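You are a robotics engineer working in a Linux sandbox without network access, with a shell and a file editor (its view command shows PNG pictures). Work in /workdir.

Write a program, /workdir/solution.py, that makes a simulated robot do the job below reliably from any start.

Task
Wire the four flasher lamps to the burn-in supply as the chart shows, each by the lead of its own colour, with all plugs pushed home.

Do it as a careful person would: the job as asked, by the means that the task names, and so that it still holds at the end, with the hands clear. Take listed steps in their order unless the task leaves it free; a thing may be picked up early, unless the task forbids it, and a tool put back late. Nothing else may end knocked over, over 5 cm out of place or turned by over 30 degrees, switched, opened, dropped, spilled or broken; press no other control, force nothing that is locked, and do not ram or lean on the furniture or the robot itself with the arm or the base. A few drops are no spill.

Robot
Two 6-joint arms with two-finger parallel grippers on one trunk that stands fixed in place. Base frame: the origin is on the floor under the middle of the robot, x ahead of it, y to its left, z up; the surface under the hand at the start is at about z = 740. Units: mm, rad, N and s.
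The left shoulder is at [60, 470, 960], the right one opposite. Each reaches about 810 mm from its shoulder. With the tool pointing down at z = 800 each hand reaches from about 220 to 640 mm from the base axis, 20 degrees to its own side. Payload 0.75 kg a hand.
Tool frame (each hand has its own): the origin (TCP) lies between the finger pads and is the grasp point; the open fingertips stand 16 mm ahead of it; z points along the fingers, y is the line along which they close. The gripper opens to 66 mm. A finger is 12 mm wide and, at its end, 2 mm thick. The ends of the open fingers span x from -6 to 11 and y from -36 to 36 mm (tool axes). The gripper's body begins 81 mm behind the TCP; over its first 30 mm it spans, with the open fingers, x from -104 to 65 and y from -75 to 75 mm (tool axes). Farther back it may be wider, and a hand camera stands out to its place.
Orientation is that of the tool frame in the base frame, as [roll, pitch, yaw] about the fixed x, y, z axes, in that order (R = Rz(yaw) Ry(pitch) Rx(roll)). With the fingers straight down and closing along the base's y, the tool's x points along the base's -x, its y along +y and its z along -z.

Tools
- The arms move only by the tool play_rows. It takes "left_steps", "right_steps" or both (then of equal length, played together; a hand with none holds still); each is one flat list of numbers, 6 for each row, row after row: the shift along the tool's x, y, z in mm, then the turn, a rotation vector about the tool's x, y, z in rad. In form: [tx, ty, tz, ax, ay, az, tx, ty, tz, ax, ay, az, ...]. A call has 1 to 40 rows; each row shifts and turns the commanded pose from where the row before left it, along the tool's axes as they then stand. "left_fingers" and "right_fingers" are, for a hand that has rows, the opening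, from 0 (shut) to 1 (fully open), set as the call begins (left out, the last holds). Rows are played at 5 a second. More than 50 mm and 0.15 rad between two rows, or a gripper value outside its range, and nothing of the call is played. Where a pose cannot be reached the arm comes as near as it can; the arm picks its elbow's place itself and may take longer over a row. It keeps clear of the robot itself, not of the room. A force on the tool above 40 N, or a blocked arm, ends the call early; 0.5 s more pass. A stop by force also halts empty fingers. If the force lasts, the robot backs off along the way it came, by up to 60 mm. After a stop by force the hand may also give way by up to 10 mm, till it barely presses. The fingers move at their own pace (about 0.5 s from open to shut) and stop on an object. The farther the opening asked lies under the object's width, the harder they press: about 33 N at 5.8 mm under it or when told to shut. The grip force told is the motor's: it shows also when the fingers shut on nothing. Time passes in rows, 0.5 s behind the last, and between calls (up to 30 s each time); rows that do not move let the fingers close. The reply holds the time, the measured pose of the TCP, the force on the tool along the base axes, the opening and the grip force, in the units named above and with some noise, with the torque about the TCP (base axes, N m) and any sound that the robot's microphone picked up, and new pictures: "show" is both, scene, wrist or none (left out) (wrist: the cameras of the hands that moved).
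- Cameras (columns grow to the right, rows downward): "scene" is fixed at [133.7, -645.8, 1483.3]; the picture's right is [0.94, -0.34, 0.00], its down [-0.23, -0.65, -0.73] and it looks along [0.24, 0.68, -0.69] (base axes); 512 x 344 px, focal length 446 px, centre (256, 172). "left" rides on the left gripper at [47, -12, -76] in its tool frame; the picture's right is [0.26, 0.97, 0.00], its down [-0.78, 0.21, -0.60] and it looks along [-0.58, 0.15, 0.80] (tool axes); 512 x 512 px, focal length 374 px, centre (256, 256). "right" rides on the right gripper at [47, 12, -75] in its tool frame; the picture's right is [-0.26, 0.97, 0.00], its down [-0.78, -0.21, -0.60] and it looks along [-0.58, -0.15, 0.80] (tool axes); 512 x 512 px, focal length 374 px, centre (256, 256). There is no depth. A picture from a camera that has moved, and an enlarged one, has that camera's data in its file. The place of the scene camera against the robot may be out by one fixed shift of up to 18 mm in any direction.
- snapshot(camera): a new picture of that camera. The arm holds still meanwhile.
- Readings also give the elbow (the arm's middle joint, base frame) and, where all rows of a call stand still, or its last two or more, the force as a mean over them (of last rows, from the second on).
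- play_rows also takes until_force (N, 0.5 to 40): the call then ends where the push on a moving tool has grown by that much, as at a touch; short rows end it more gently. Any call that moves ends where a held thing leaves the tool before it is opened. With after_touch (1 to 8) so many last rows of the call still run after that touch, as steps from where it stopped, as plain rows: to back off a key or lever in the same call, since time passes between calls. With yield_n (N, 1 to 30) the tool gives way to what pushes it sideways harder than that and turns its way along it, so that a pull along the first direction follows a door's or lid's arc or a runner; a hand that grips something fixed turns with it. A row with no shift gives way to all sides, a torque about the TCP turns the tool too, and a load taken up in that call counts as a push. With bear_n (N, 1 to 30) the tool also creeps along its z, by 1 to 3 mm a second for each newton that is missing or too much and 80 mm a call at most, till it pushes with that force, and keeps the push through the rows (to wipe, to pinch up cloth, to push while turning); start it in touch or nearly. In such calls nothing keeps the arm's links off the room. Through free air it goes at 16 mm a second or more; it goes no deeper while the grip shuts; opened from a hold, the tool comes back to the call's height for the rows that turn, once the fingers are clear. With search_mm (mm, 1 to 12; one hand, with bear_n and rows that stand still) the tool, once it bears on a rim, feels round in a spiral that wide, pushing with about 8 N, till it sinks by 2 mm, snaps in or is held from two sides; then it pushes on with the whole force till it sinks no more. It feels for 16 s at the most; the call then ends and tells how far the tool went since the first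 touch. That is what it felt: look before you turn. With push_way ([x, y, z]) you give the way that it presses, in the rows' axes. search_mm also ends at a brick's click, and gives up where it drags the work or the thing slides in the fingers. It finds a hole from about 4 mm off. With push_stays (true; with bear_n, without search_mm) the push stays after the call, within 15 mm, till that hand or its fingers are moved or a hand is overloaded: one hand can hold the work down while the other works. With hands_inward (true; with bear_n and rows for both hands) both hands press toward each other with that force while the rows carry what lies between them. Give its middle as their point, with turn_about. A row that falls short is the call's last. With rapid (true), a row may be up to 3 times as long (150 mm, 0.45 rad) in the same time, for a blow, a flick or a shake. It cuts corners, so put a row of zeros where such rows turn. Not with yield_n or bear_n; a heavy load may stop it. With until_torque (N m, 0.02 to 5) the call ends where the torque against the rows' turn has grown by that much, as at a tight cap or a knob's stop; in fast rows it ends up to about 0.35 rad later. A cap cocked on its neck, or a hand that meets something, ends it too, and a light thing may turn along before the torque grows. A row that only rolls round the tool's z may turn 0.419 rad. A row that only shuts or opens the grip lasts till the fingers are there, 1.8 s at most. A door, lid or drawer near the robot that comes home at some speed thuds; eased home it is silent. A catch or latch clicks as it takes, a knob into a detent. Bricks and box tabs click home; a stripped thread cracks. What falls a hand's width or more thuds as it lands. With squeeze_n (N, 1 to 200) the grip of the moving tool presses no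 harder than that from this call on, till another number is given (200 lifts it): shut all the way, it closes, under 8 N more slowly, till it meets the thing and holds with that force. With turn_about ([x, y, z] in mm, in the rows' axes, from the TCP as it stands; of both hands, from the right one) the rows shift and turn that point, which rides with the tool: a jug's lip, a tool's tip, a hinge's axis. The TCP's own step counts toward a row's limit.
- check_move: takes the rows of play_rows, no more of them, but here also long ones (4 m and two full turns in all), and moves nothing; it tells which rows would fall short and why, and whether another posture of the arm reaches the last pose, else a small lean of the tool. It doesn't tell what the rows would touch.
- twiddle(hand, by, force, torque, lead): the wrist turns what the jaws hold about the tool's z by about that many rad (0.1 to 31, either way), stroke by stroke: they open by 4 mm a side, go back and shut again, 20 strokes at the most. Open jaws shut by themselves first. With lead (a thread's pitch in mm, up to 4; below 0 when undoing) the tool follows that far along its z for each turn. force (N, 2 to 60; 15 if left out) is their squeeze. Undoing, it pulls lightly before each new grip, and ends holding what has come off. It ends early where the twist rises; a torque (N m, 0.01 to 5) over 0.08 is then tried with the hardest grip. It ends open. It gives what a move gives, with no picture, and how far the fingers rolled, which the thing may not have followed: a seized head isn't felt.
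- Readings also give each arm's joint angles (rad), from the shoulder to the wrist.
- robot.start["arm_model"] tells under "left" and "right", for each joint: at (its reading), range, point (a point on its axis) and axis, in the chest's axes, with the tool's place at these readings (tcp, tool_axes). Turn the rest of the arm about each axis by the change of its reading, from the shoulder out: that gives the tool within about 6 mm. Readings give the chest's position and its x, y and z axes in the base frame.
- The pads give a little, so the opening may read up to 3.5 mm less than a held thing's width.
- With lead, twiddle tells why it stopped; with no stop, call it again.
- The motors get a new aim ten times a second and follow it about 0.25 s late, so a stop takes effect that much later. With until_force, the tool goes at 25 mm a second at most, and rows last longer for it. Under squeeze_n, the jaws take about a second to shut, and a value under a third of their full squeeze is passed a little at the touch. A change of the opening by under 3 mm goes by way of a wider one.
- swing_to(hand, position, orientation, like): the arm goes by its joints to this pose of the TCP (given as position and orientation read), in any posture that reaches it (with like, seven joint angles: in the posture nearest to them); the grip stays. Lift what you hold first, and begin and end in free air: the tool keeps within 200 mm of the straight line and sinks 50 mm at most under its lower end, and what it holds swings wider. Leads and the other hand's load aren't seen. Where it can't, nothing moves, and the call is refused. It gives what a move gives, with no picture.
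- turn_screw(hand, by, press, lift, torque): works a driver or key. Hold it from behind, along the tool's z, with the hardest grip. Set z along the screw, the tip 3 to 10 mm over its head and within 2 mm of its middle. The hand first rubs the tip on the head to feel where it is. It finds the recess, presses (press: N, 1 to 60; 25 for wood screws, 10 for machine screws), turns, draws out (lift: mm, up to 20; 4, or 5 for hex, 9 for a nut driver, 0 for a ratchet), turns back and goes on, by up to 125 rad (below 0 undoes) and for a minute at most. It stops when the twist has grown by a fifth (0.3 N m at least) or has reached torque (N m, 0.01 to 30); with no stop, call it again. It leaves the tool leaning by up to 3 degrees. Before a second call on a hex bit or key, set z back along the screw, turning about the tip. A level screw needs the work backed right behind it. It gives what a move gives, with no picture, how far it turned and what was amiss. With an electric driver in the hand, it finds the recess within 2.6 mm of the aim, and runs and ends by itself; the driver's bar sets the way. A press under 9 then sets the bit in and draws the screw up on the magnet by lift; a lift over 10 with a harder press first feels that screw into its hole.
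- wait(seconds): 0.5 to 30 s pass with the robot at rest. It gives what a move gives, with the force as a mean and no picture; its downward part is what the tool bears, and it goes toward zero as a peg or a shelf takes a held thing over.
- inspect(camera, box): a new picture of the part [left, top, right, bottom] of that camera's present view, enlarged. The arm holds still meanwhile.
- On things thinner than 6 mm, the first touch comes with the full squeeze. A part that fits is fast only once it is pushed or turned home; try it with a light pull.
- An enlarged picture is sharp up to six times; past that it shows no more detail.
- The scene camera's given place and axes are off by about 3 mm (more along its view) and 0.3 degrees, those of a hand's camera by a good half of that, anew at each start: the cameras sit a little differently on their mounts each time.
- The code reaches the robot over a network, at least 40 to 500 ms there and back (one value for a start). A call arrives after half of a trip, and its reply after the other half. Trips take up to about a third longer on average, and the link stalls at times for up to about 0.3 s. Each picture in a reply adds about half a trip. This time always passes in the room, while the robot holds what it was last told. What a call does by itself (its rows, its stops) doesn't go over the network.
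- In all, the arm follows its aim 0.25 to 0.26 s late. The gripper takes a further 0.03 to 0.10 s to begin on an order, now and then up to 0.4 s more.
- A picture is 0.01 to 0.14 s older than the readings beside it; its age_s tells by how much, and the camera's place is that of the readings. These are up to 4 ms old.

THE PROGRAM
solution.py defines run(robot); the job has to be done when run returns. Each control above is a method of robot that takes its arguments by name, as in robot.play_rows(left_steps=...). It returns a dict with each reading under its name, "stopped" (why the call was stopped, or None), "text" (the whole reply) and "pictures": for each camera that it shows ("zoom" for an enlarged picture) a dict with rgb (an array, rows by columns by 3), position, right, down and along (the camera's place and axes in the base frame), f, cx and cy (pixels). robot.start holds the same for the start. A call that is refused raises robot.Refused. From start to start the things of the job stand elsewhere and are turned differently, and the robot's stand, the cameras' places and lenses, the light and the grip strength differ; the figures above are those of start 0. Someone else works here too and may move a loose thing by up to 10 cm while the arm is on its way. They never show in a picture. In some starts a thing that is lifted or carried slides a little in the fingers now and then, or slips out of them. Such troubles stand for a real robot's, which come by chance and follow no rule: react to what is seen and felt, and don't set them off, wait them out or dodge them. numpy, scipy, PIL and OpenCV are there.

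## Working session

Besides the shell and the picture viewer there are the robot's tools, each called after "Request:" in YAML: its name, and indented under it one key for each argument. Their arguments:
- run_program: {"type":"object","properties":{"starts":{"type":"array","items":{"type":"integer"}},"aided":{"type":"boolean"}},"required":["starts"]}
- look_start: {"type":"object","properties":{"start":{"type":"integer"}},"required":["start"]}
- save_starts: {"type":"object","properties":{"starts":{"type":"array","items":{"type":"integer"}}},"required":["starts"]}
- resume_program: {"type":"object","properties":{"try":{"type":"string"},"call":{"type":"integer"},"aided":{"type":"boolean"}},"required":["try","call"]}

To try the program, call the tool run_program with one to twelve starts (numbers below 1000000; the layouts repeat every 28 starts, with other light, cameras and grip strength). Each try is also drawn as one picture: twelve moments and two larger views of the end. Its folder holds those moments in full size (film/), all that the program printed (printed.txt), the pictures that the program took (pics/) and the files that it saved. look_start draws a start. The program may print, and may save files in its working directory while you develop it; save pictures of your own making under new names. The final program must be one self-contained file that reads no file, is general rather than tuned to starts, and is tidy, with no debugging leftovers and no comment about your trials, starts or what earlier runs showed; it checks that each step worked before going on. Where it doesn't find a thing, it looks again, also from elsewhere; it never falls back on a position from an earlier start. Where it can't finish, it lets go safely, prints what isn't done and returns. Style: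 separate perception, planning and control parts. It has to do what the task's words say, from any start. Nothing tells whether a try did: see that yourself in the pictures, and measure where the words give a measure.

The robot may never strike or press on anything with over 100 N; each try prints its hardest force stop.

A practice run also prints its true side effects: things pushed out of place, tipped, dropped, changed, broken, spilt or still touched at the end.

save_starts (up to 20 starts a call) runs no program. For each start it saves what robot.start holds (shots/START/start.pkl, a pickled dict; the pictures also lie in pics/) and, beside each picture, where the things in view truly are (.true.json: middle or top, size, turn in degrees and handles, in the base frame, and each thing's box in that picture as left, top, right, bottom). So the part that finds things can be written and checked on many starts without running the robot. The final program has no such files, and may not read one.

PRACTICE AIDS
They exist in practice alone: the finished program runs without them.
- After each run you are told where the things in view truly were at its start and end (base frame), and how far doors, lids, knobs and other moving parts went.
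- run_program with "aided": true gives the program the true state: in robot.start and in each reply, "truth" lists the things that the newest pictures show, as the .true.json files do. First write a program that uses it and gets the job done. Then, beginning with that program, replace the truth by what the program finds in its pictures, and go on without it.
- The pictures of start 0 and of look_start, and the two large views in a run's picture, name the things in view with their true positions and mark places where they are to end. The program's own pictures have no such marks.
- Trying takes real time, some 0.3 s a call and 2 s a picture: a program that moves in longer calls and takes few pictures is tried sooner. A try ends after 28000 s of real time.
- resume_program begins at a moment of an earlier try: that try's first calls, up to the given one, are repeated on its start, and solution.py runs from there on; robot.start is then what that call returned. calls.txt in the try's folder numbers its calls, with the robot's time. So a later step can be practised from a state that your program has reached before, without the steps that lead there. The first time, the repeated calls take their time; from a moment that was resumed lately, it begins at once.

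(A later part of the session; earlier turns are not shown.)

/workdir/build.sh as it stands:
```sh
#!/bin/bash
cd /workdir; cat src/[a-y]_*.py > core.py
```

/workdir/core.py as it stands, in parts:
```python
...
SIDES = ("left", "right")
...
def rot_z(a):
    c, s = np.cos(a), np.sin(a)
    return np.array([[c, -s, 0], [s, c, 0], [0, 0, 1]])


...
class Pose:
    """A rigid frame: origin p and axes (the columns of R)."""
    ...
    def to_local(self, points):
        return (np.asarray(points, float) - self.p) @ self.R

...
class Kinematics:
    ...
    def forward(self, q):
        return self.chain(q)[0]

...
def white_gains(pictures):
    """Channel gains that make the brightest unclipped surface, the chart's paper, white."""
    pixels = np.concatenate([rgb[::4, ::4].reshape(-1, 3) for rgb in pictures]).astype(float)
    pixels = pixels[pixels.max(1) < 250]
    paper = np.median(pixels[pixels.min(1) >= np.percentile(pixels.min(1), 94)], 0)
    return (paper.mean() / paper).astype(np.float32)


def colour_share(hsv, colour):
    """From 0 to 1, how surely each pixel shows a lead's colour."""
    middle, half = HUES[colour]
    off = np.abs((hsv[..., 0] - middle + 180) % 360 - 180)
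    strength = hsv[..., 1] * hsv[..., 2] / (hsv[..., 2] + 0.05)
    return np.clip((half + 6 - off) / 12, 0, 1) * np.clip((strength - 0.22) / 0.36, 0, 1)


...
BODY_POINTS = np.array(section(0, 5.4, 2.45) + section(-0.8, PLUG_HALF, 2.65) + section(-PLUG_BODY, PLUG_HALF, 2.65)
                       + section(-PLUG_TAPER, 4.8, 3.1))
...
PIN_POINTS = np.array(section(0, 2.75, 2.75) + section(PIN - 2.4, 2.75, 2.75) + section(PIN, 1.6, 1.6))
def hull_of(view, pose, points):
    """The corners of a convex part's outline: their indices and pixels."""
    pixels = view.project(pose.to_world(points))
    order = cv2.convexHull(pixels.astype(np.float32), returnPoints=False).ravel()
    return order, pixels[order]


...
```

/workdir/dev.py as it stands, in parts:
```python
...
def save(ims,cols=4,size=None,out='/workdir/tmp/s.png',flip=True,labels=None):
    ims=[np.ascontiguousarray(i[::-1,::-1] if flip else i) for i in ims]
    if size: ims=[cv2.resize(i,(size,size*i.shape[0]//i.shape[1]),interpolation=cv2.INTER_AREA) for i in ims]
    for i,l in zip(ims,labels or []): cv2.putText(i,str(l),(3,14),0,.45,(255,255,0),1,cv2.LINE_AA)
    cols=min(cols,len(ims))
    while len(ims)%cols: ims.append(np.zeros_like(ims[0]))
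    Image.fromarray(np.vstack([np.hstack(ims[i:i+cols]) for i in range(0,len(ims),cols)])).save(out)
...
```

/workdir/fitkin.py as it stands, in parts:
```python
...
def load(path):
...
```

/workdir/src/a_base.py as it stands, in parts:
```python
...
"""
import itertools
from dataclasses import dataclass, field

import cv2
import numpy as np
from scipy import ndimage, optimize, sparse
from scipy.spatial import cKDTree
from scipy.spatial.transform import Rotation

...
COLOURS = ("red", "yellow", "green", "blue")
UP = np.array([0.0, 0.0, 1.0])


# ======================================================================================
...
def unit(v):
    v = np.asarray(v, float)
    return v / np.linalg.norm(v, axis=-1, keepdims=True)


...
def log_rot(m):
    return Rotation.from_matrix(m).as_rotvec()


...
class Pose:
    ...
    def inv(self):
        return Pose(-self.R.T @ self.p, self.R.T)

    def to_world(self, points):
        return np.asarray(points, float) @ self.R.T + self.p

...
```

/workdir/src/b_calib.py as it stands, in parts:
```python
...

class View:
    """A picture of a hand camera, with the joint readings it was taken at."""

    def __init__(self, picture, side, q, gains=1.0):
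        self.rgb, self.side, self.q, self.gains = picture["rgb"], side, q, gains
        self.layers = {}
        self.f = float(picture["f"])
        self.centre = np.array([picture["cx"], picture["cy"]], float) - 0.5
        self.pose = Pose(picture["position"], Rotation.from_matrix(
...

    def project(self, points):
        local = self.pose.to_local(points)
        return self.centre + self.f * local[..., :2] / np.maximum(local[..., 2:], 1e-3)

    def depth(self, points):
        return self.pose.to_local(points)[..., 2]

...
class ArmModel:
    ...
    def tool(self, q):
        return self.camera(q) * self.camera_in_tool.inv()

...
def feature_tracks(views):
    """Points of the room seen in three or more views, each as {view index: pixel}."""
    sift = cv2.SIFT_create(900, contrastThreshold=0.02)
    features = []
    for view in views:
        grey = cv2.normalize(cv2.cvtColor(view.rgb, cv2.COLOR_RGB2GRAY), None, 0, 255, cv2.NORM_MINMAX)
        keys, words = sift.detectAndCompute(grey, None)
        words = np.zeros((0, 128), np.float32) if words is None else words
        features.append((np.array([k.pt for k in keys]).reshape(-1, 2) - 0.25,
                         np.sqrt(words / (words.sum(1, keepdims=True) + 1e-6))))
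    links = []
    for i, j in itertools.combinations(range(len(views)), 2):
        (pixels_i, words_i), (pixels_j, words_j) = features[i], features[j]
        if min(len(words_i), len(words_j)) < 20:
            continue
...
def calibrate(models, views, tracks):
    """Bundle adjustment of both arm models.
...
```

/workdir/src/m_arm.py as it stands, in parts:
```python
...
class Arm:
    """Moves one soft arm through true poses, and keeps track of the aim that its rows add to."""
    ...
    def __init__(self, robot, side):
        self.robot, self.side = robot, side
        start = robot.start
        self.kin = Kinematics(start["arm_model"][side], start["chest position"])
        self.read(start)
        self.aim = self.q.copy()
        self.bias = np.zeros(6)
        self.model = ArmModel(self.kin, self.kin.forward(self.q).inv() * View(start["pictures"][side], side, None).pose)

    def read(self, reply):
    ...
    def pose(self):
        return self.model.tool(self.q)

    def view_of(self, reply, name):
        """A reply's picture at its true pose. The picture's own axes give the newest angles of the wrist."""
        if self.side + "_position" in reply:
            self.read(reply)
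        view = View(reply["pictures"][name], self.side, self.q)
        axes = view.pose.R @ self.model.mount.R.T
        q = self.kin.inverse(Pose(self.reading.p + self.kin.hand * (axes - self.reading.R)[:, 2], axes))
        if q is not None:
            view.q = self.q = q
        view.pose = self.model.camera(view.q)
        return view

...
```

View /workdir/tmp/s.png

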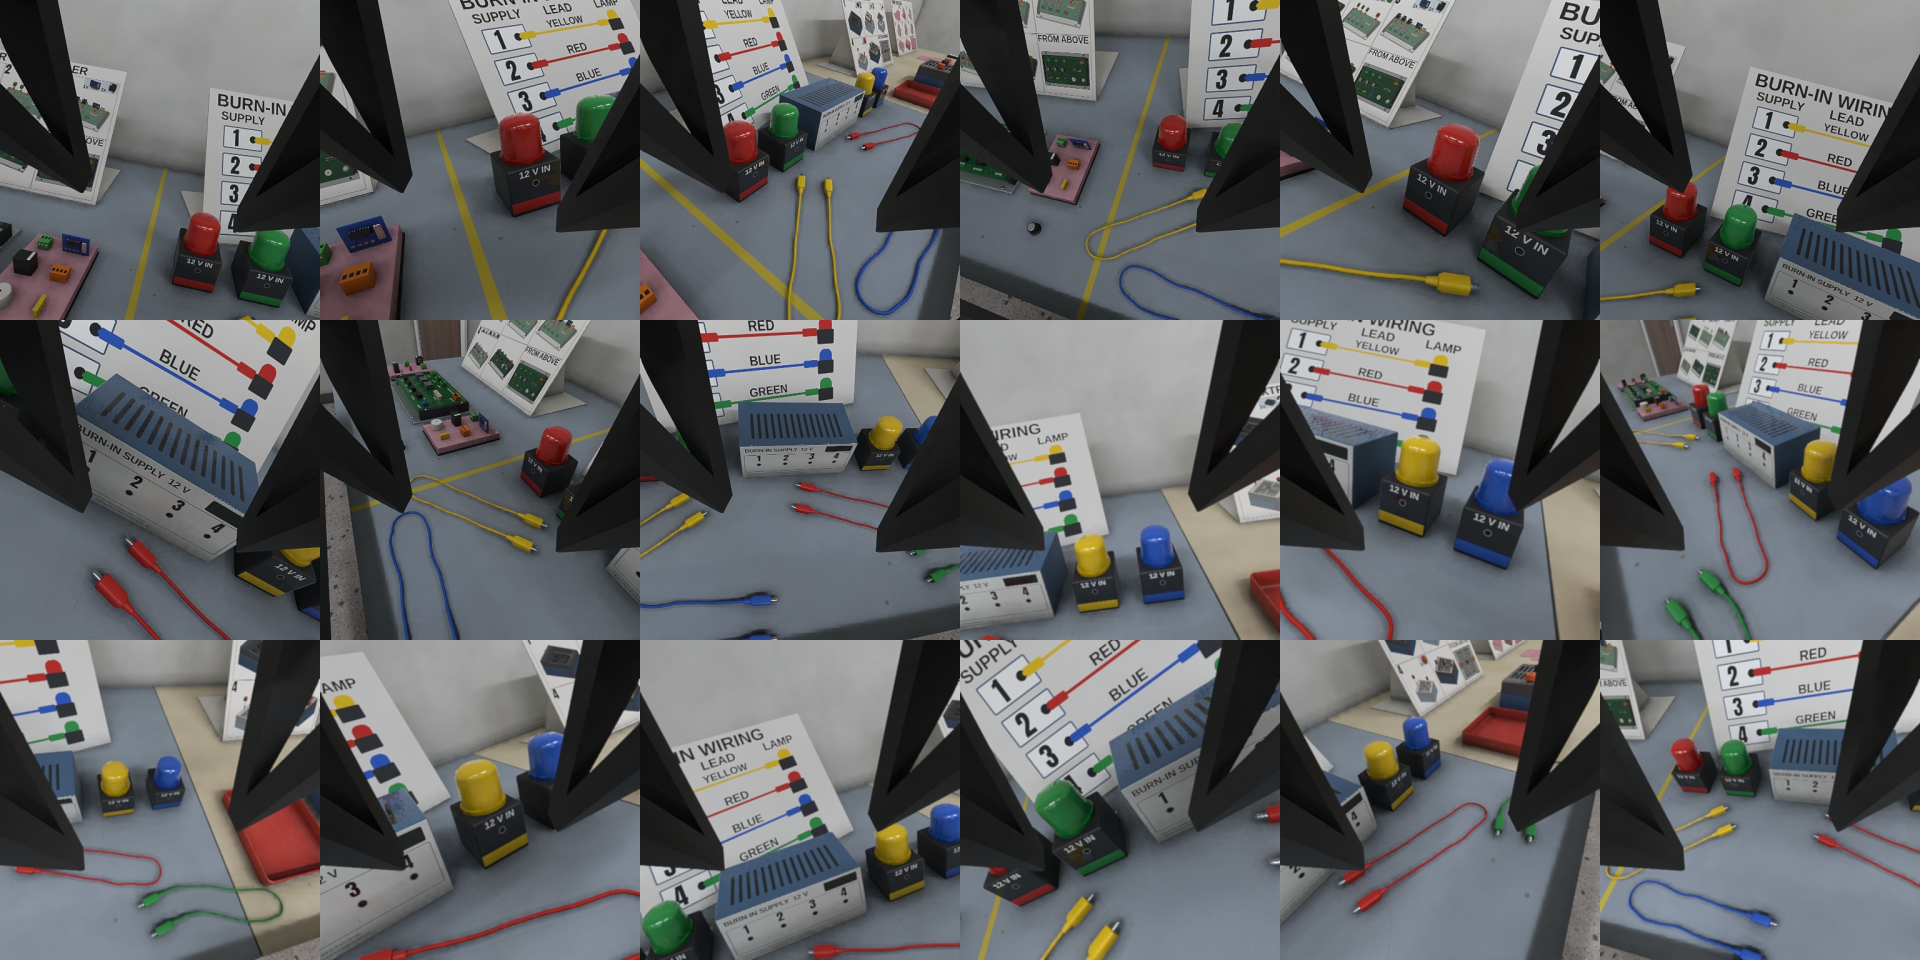

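```bash
cd /workdir && cat >> src/a_base.py <<'E'
def box_points(xs, ys, zs, pitch=14.0):
    """A lattice that fills a box, given by the ends of its sides."""
    lines = [np.linspace(low, high, int((high - low) / pitch) + 2) for low, high in (xs, ys, zs)]
    return np.array(list(itertools.product(*lines)))


FINGER_OUTLINE = np.array([    # z in the tool frame; the finger's back and front there; its inner and outer side
    [16.5, 6, -6, 0, 2], [8, 8, -9, 0, 6], [0, 10, -12, 0, 9], [-12, 13, -17, 1, 15], [-25, 16, -22, 2, 22],
    [-38, 21, -27, 3, 26], [-50, 24, -31, 3, 28], [-72, 16, -26, 4, 28]])
PALM_POINTS = np.vstack([box_points((-28, 16), (-75, 75), (-98, -74)), box_points((-108, -30), (-28, 28), (-135, -97)),
                         box_points((30, 64), (-24, 24), (-92, -70))])


def finger_points(opening, sign):
    """Points along the edges of one finger, in the tool frame."""
    return np.array([(x, sign * (opening / 2 + y), z) for z, back, front, inner, outer in FINGER_OUTLINE
                     for x in (back, (back + front) / 2, front) for y in (inner, outer)])


def hand_points(opening):
    return np.vstack([finger_points(opening, 1), finger_points(opening, -1), PALM_POINTS])


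E
./build.sh; cat > t_m.py <<'E'
from dev import *
ims=[]
for path in ('runs/017_start22','runs/017_start5'):
  M,V,P,T=pickle.load(open(path+'/cal.pkl','rb'))
  for v in (V[3],V[12]):
    im=v.rgb.copy(); tool=v.pose*M[v.side].mount.inv()
    for sg in (1,-1):
        pts=finger_points(66,sg); pts=pts[v.depth(tool.to_world(pts))>8]
        h=cv2.convexHull(np.int32(v.project(tool.to_world(pts)))); cv2.polylines(im,[h],True,(255,255,0))
    ims.append(im)
save(ims,4,400)
for path in sorted(__import__('glob').glob('runs/017*')):
  M,V,P,T=pickle.load(open(path+'/cal.pkl','rb'))
  Q=P[(P[:,2]>745)&(P[:,2]<830)&(P[:,0]>400)&(P[:,0]<620)]
  h,e=np.histogram(Q[:,0],np.arange(400,620,3)); k=h.argmax(); print(path,len(Q),e[k],h[k-2:k+3])
E
python3 t_m.py
```

```text
runs/017_start1 42 520 [ 0  0 30 11  0]
runs/017_start12 51 517 [ 0  8 42  0  0]
runs/017_start18 38 520 [ 0  3 18  6  3]
runs/017_start2 20 475 [ 0  2 18  0  0]
runs/017_start21 32 472 [ 0  1 22  9  0]
runs/017_start22 50 469 [ 0  0 27  6  0]
runs/017_start23 39 523 [ 0  0 30  4  2]
runs/017_start5 39 466 [ 0  1 29  1  0]
```

View /workdir/tmp/s.png

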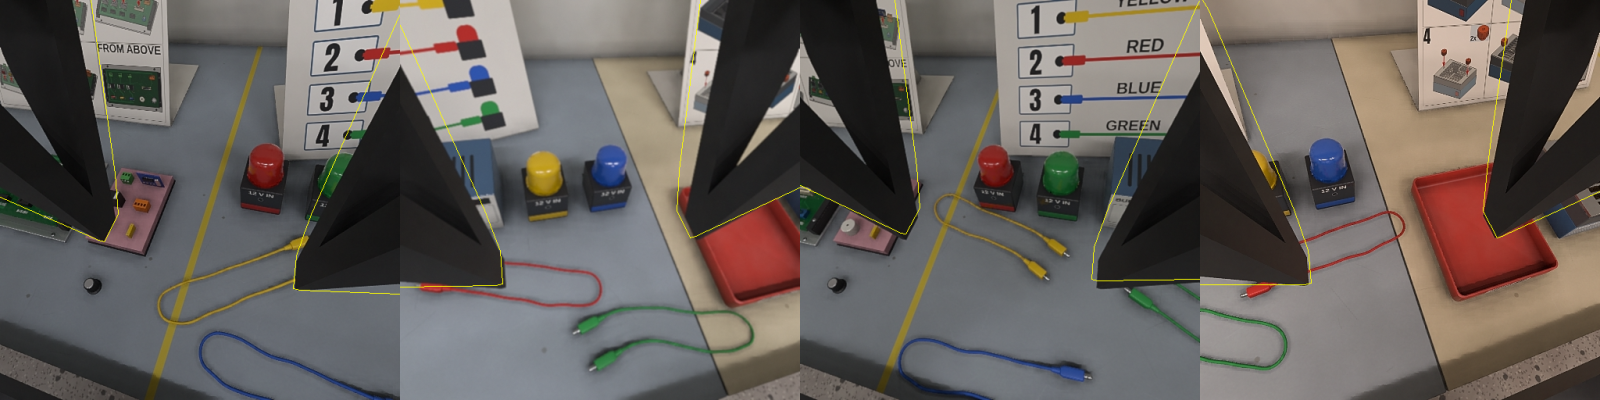

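```bash
cd /workdir && python3 - <<'E'
s=open('src/b_calib.py').read()
a=s.index('class View:'); b=s.index('    def project(self')
s=s[:a]+'''def pose_of(picture):
    axes = np.array([picture["right"], picture["down"], picture["along"]]).T
    return Pose(picture["position"], Rotation.from_matrix(axes).as_matrix())


class View:
    """A picture of a hand camera, with the joint readings it was taken at and the fingers that hide part of it."""

    def __init__(self, picture, side, q, fingers=(), gains=1.0):
        self.rgb, self.side, self.q, self.gains = picture["rgb"], side, q, gains
        self.f = float(picture["f"])
        self.centre = np.array([picture["cx"], picture["cy"]], float) - 0.5
        self.pose = pose_of(picture)
        self.layers = {}
        self.clear = np.ones(self.rgb.shape[:2], np.uint8)
        for finger in fingers:
            finger = finger[finger[:, 2] > 8]
            corners = np.clip(self.centre + self.f * finger[:, :2] / finger[:, 2:], -3e4, 3e4)
            cv2.fillConvexPoly(self.clear, cv2.convexHull(np.int32(corners)), 0)

    @property
    def grey(self):
        return self.rgb.mean(2, dtype=np.float32) / 255

    @property
    def hsv(self):
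        if "hsv" not in self.layers:
            balanced = (self.rgb * (self.gains / 255)).astype(np.float32)
            self.layers["hsv"] = cv2.cvtColor(cv2.GaussianBlur(balanced, (0, 0), 0.6), cv2.COLOR_RGB2HSV)
        return self.layers["hsv"]

    def colour(self, name):
        if name not in self.layers:
            self.layers[name] = colour_share(self.hsv, name)
        return self.layers[name]

    def drape(self, points, *images):
        """Where a grid of points shows clear of the fingers, and what these images hold there."""
        u, v = np.moveaxis(self.project(points).astype(np.float32), -1, 0)
        shown = (cv2.remap(self.clear, u, v, cv2.INTER_NEAREST) > 0) & (self.depth(points) > 20)
        return shown, *(cv2.remap(image, u, v, cv2.INTER_LINEAR, borderMode=cv2.BORDER_REPLICATE) for image in images)

    def sharpness(self, points, normal):
        """Pixels per square mm on a surface through these points."""
        offset = self.pose.p - points
        return self.f ** 2 * np.maximum(offset @ normal, 0) / np.maximum(self.depth(points), 20) ** 3

'''+s[b:]
s=s.replace("keys, words = sift.detectAndCompute(grey, None)","keys, words = sift.detectAndCompute(grey, view.clear)")
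open('src/b_calib.py','w').write(s)
s=open('src/m_arm.py').read()
s=s.replace('View(start["pictures"][side], side, None).pose','pose_of(start["pictures"][side])')
s=s.replace('''        view = View(reply["pictures"][name], self.side, self.q)
''','''        fingers = [self.model.mount.to_local(finger_points(self.width, sign) + shift)
                   for sign in (1, -1) for shift in ((2, 0, 2), (-2, -2 * sign, 2))]
        view = View(reply["pictures"][name], self.side, self.q, fingers, self.gains)
''').replace('''        self.bias = np.zeros(6)
''','''        self.bias = np.zeros(6)
        self.gains = np.ones(3)
''')
open('src/m_arm.py','w').write(s)
E
./build.sh; cat > t_cal2.py <<'E'
from dev import *
for path in sys.argv[1:]:
    start,V0,T=pickle.load(open(path+'/survey.pkl','rb'))
    class Rb: pass
    Rb.start=start; A={s:Arm(Rb,s) for s in SIDES}; M={s:A[s].model for s in SIDES}; V=[]
    for v in V0:
        A[v.side].gains=white_gains([w.rgb for w in V0 if w.side==v.side]); A[v.side].q=v.q; A[v.side].reading=A[v.side].kin.forward(v.q)
        V.append(A[v.side].view_of({'pictures':{'a':dict(rgb=v.rgb,f=v.f,cx=v.centre[0]+.5,cy=v.centre[1]+.5,position=v.pose.p,right=v.pose.R[:,0],down=v.pose.R[:,1],along=v.pose.R[:,2])}},'a'))
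    t=time.time(); tr=feature_tracks(V); t1=time.time(); P,cnt=calibrate(M,V,tr)
    print(path,len(P),cnt.astype(int),round(t1-t,1),round(time.time()-t1,1))
    pickle.dump((M,V,P,T),open(path+'/cal.pkl','wb'))
E
python3 t_cal2.py runs/017_* >/dev/null
cat > src/e_fixture.py <<'E'
# ======================================================================================
# Perception: supply, lamps and chart
# ======================================================================================
# The front frame lies in the common front of supply and lamps: x points into them, y to the left, z up.

def plane_grid(frame, ys, zs, x=0.0):
    """Points of a frame's yz plane, with z down the rows and y along them."""
    y, z = np.meshgrid(ys, zs)
    return frame.to_world(np.stack([np.full_like(y, x), y, z], -1))


def front_planes(points, table):
    """Upright planes that face the robot and hold many points of the room, the fullest first."""
    flat = points[(points[:, 2] > table + 5) & (points[:, 2] < table + 90) & (np.abs(points[:, 0] - 500) < 160), :2]
    while len(flat) >= 8:
        best = np.zeros(len(flat), bool)
        for slope in np.arange(-0.3, 0.301, 0.004):
            x = flat[:, 0] - slope * flat[:, 1]
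            near = np.abs(x[:, None] - x) < 1.5
            best = max(best, near[near.sum(1).argmax()], key=np.sum)
        if best.sum() < 8:
            return
        for reach in (1.5, 1.0, 0.7):
            line = np.polyfit(flat[best, 1], flat[best, 0], 1)
            miss = np.abs(np.polyval(line, flat[:, 1]) - flat[:, 0])
            best = miss < max(reach, np.sort(miss)[7] + 1e-6)
        yield Pose([line[1], 0, 0], rot_z(-np.arctan(line[0])))
        flat = flat[miss > 3]


E
./build.sh; cat > t_m.py <<'E'
from dev import *
ims=[]
for path in ('runs/017_start22','runs/017_start5','runs/017_start18','runs/017_start2'):
  M,V,P,T=pickle.load(open(path+'/cal.pkl','rb'))
  F=next(front_planes(P,740)); print(F.p,F.yaw)
  G=plane_grid(F,np.arange(450,-450,-.5),np.arange(850,730,-.5)); S=0;W=1e-9
  for v in V:
    sh,im=v.drape(G,np.float32(v.rgb*v.gains)); w=(sh*v.sharpness(G,-F.R[:,0])**2)[...,None]; S=S+im*w; W=W+w
  ims.append(np.uint8(np.clip(S/W,0,255)))
save(ims,1,flip=False)
E
python3 t_m.py
```

```text
[470.99   0.     0.  ] 0.006889825948130409
[468.34   0.     0.  ] 0.004566193443754154
[523.36   0.     0.  ] 0.012310935714330609
[476.53   0.     0.  ] -0.01154640994273492
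```

View /workdir/tmp/s.png

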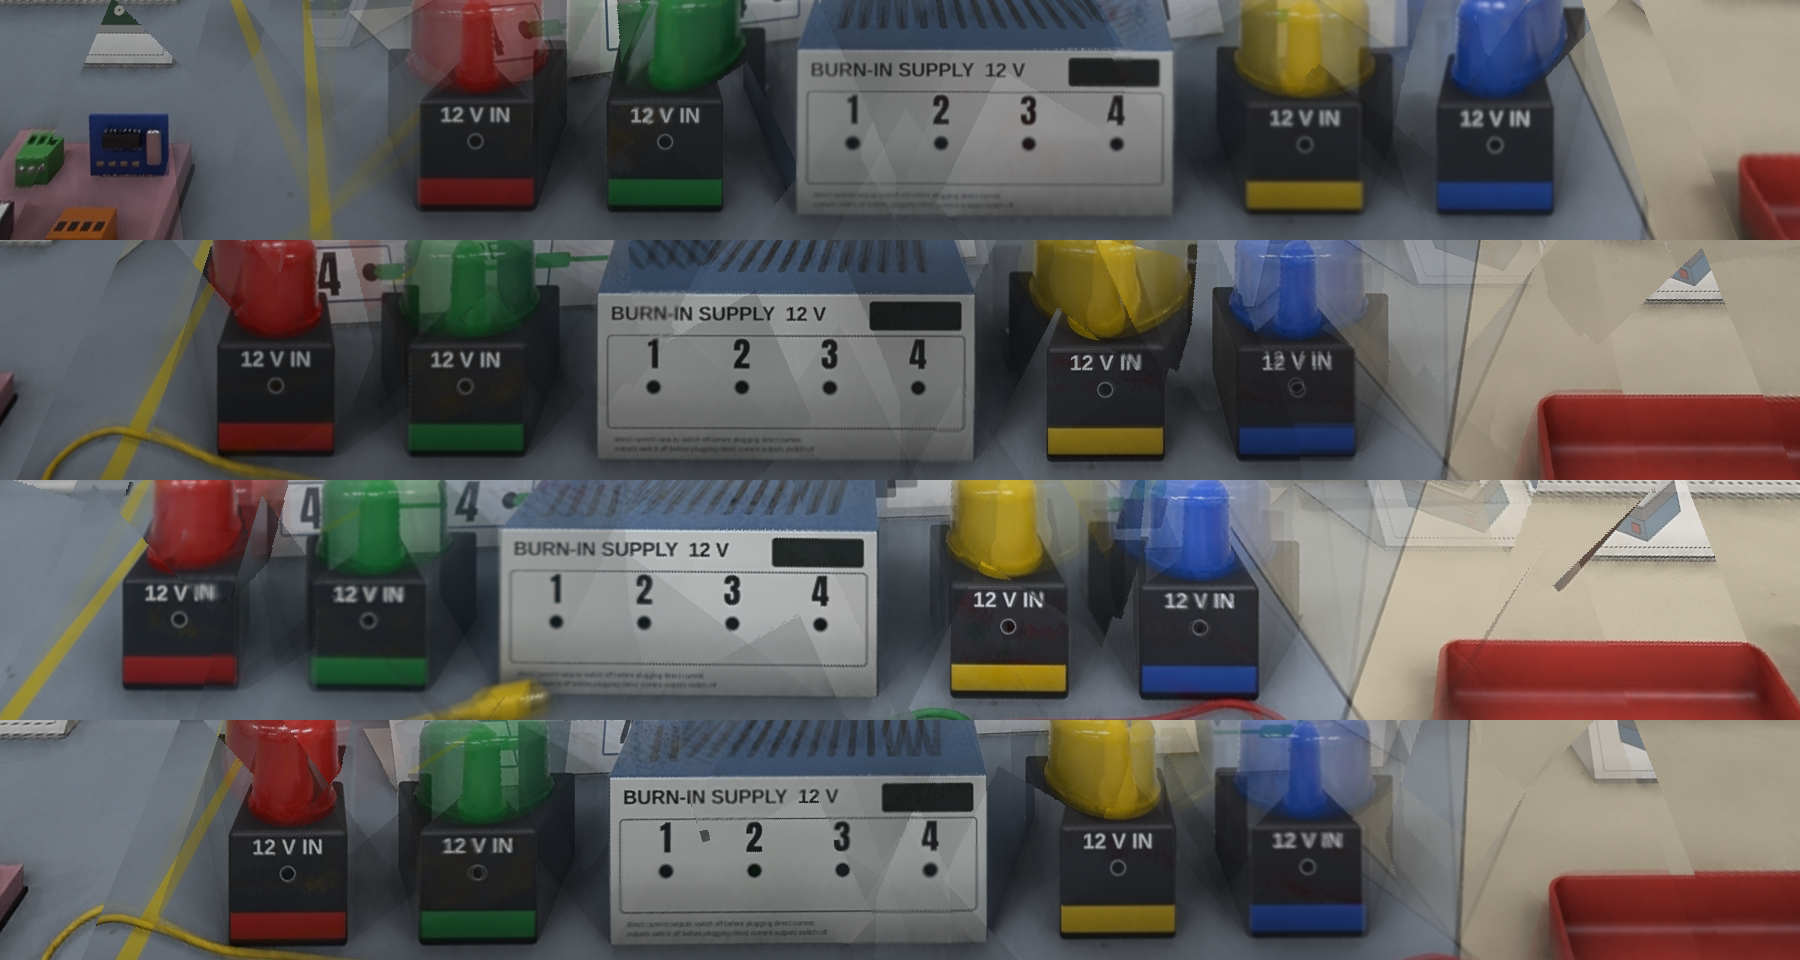

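```bash
cd /workdir
cat > src/e_fixture.py <<'E'
# ======================================================================================
# Perception: supply, lamps and chart
# ======================================================================================

SOCKET_HEIGHT, SOCKET_PITCH, SOCKET_RADIUS = 36.0, 44.0, 3.5
STRIPE_SIZE, STRIPE_DROP = (11, 54), 26.5    # a lamp's coloured stripe, and how far it lies under the socket


@dataclass(eq=False)
class Socket:
    kind: str
    colour: str
    point: np.ndarray
    filled: bool = False

    def __str__(self):
        return f"the {self.colour} lead's socket on the {self.kind}"


def upright_grid(frame, ys, zs):
    """Points of a frame's yz plane, with z down the rows and y along them."""
    y, z = np.meshgrid(ys, zs)
    return frame.to_world(np.stack([np.zeros_like(y), y, z], -1))


def mosaic(views, grid, normal, layers):
    """Blends layers(view) of all views on a flat grid, the sharpest views counting most."""
    sums, total = 0.0, 1e-12
    for view in views:
        shown, *images = view.drape(grid, *layers(view))
        weight = shown * view.sharpness(grid, normal) ** 2
        sums, total = sums + np.array(images) * weight, total + weight
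    return np.float32(sums / total), total > 1e-6


def front_planes(points):
    """Upright planes that face the robot and hold many points of the room, the fullest first."""
    height = points[:, 2] - TABLE_GUESS
    flat = points[(height > 5) & (height < 90) & (np.abs(points[:, 0] - 500) < 160), :2]
    while len(flat) >= 8:
        best = np.zeros(len(flat), bool)
        for slope in np.arange(-0.3, 0.301, 0.004):
            x = flat[:, 0] - slope * flat[:, 1]
            near = np.abs(x[:, None] - x) < 1.5
            best = max(best, near[near.sum(1).argmax()], key=np.sum)
        if best.sum() < 8:
            return
        for reach in (1.5, 1.0, 0.7):
            line = np.polyfit(flat[best, 1], flat[best, 0], 1)
            miss = np.abs(np.polyval(line, flat[:, 1]) - flat[:, 0])
            best = miss <= max(reach, np.sort(miss)[7])
        yield Pose([line[1], 0, 0], rot_z(-np.arctan(line[0])))
        flat = flat[miss > 3]


def socket_likeness(grey, kind, pitch):
    """How much each pixel looks like the middle of a dark hole of the supply, or of a lamp's light ring."""
    half = int(5.4 / pitch)
    beyond = np.hypot(*np.mgrid[-half:half + 1, -half:half + 1]) * pitch - SOCKET_RADIUS
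    pattern = np.tanh(beyond / 0.5) if kind == "supply" else np.exp(-(beyond / 0.6) ** 2)
    grain = np.random.default_rng(0).normal(0, 0.003, grey.shape)
    padded = np.pad(np.float32(grey + grain), half, "edge")
    if kind == "lamp":
        padded -= cv2.GaussianBlur(padded, (0, 0), 1.5 / pitch)
        pattern -= cv2.GaussianBlur(pattern, (0, 0), 1.5 / pitch)
    return cv2.matchTemplate(padded, np.float32(pattern), cv2.TM_CCOEFF_NORMED)


def peak(image, grid, allowed=True):
    """The grid point of the highest allowed pixel, and its value."""
    at = np.unravel_index(np.argmax(np.where(allowed, image, -np.inf)), image.shape)
    return grid[at], float(image[at])


def find_front(views, points):
    """The supply's sockets from left to right and each lamp's socket by colour, as far as they are seen."""
    pitch = 0.5
    for plane in front_planes(points):
        grid = upright_grid(plane, np.arange(520, -520, -pitch), TABLE_GUESS + np.arange(62, -12, -pitch))
        (grey, *colours), _ = mosaic(views, grid, -plane.R[:, 0],
                                     lambda view: [view.grey] + [view.colour(c) for c in COLOURS])
        holes = socket_likeness(grey, "supply", pitch)
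        places = (1.5 - np.arange(4)) * SOCKET_PITCH
        near = ndimage.maximum_filter(holes, 9)
        middle, score = peak(np.min([np.roll(near, int(y / pitch), 1) for y in places], 0), grid)
        if score < 0.7:
            continue
        supply = [peak(holes, grid, np.linalg.norm(grid - middle - y * plane.R[:, 1], axis=-1) < 6)[0] for y in places]
        rings, lamps = socket_likeness(grey, "lamp", pitch), {}
        for colour, layer in zip(COLOURS, colours):
            stripe = ndimage.uniform_filter(layer, [int(side / pitch) for side in STRIPE_SIZE])
            stripe = np.roll(stripe, -int(STRIPE_DROP / pitch), 0)
            allowed = (stripe > 0.4) & (np.abs(grid[..., 2] - middle[2]) < 9) & (rings > 0.4)
            if allowed.any():
                lamps[colour] = peak(rings + stripe, grid, allowed)[0]
        return supply, lamps
    return [], {}


def bench_frame(supply, lamps):
    """The frame on the table under the middle of the supply's front: x into the supply, y along the sockets."""
    points = np.array(supply + list(lamps.values()))
    along = np.linalg.svd(points - points.mean(0))[2][0]
    along *= np.sign(along[1])
    into = unit(np.cross(along, UP))
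    up = np.cross(into, along)
    return Pose(np.mean(supply, 0) - SOCKET_HEIGHT * up, np.array([into, along, up]).T)


def read_chart(views, bench):
    """The colours of the chart's rows from the top, which is from socket 1 on; None if the views don't agree."""
    grid = upright_grid(bench * Pose([200, 0, 0]), np.arange(330, -330, -1.0), np.arange(300, -30, -1.0))
    votes = Counter()
    for view in views:
        shown, hsv, *colours = view.drape(grid, view.hsv, *[view.colour(c) for c in COLOURS])
        paper = shown & (hsv[..., 1] < 0.16) & (hsv[..., 2] > 0.6 * np.percentile(view.hsv[..., 2], 97))
        between = np.roll(paper, 7, 0) & np.roll(paper, -7, 0)
        lines = [ndimage.binary_opening(ndimage.binary_dilation(between & (layer > 0.3), np.ones((3, 1))),
                                        np.ones((1, 11))) for layer in colours]
        for column in np.flatnonzero(np.all([line.any(0) for line in lines], 0)):
            rows = np.array([np.median(np.flatnonzero(line[:, column])) for line in lines])
            gaps = np.diff(np.sort(rows))
            if gaps.min() > max(20, 0.6 * gaps.max()):
                votes[tuple(COLOURS[k] for k in np.argsort(rows))] += 1
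    for order, count in votes.most_common(1):
        if count >= 25 and count > 0.8 * sum(votes.values()):
            return order
    return None


def find_socket(view, socket, near, hidden_by):
    """The socket's middle in a close view, within a few mm of near, past a plug in the hand; None if not seen."""
    pitch = 0.15
    steps = np.arange(11, -11, -pitch)
    grid = upright_grid(Pose(near), steps, steps)
    free = np.ones(view.clear.shape, np.uint8)
    for part in (BODY_POINTS, PIN_POINTS):
        cv2.fillConvexPoly(free, np.int32(hull_of(view, hidden_by, part)[1]), 0)
    shown, grey, free = view.drape(grid, view.grey, free)
    if np.mean(shown & (free > 0)) < 0.1:
        return None
    grey = np.where(free > 0, grey, np.median(grey[shown & (free > 0)]))
    point, score = peak(socket_likeness(grey, socket.kind, pitch), grid, np.linalg.norm(grid - near, axis=-1) < 5.5)
    return point if score > {"supply": 0.5, "lamp": 0.35}[socket.kind] else None


E
python3 - <<'E'
s=open('src/a_base.py').read()
s=s.replace('import itertools\nfrom dataclasses import dataclass, field\n','import itertools\nfrom collections import Counter\nfrom dataclasses import dataclass\n')
s=s.replace('UP = np.array([0.0, 0.0, 1.0])\n','UP = np.array([0.0, 0.0, 1.0])\nTABLE_GUESS = 740.0    # the table\'s height in the base frame as the task gives it; the survey measures it\n')
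s=s.replace("from scipy import ndimage, optimize, sparse\nfrom scipy.spatial import cKDTree\n","from scipy import ndimage, sparse\n")
open('src/a_base.py','w').write(s)
E
./build.sh; cat > t_m.py <<'E'
from dev import *
import glob,core
np.set_printoptions(precision=1)
for path in sorted(glob.glob('runs/017*')):
  M,V,P,T=pickle.load(open(path+'/cal.pkl','rb')); t=time.time()
  su,la=find_front(V,P); B=bench_frame(su,la); t1=time.time()
  print(path,B.p,log_rot(B.R)*57.3,B.to_local(su)[:,1:].ravel(),{c:B.to_local(p)[1:] for c,p in la.items()},read_chart(V,B),round(t1-t,1),round(time.time()-t1,1))
E
python3 t_m.py
```

```text
runs/017_start1 [522.8 -43.9 743.3] [0.2 0.  0.1] [ 66.   36.   22.   36.2 -22.   35.8 -66.   36. ] {'red': array([255. ,  36.3]), 'yellow': array([-160. ,   36.3]), 'green': array([160. ,  36.2]), 'blue': array([-255. ,   36.2])} ('yellow', 'red', 'blue', 'green') 0.8 0.5
runs/017_start12 [518.    5.1 742.3] [0.2 0.  0.1] [ 66.   36.   22.   36.2 -22.   35.8 -66.   36. ] {'red': array([255.,  36.]), 'yellow': array([-160.5,   36.2]), 'green': array([160. ,  36.3]), 'blue': array([-255.5,   36. ])} ('yellow', 'red', 'blue', 'green') 0.7 0.5
runs/017_start18 [522.1 106.3 742.6] [0.5 0.  0.7] [ 66.   35.8  22.   36.2 -22.   36.1 -66.   35.9] {'red': array([254.5,  35.8]), 'yellow': array([-160. ,   35.7]), 'green': array([160. ,  36.1]), 'blue': array([-256.,   36.])} ('yellow', 'red', 'blue', 'green') 0.7 0.5
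runs/017_start2 [477.1  50.7 738.9] [-0.4  0.  -0.7] [ 66.   36.1  22.   36.3 -22.   36.  -66.   35.7] {'red': array([255.5,  36.4]), 'yellow': array([-160. ,   36.5]), 'green': array([160. ,  36.2]), 'blue': array([-254.5,   36.4])} ('yellow', 'red', 'blue', 'green') 0.7 0.5
runs/017_start21 [475.  -51.  739.5] [ 0.  -0.  -0.7] [ 66.  36.  22.  36. -22.  36. -66.  36.] {'red': array([254.5,  35.9]), 'yellow': array([-160. ,   36.1]), 'green': array([159.5,  36.4]), 'blue': array([-255. ,   36.1])} ('yellow', 'red', 'blue', 'green') 0.7 0.5
runs/017_start22 [471.3 -42.  742.3] [0.2 0.  0.4] [ 66.1  36.   21.6  36.2 -21.9  35.8 -65.9  36. ] {'red': array([254.6,  36.2]), 'yellow': array([-160.4,   36.4]), 'green': array([159.6,  36.6]), 'blue': array([-255.4,   36.3])} ('yellow', 'red', 'blue', 'green') 0.7 0.5
runs/017_start23 [525.4 -92.9 742. ] [0.2 0.  0.2] [ 66.   35.8  22.   35.9 -22.   36.1 -66.   36.2] {'red': array([255. ,  36.1]), 'yellow': array([-160. ,   36.1]), 'green': array([160. ,  35.9]), 'blue': array([-255.5,   35.9])} ('yellow', 'red', 'blue', 'green') 0.7 0.5
runs/017_start5 [468.1  57.5 740.4] [0.2 0.  0.3] [ 66.1  35.9  22.1  36.  -21.9  36.2 -66.4  35.9] {'red': array([255.1,  36.1]), 'yellow': array([-159.9,   35.8]), 'green': array([160.1,  36. ]), 'blue': array([-255.9,   36.2])} ('yellow', 'red', 'blue', 'green') 0.7 0.5
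```

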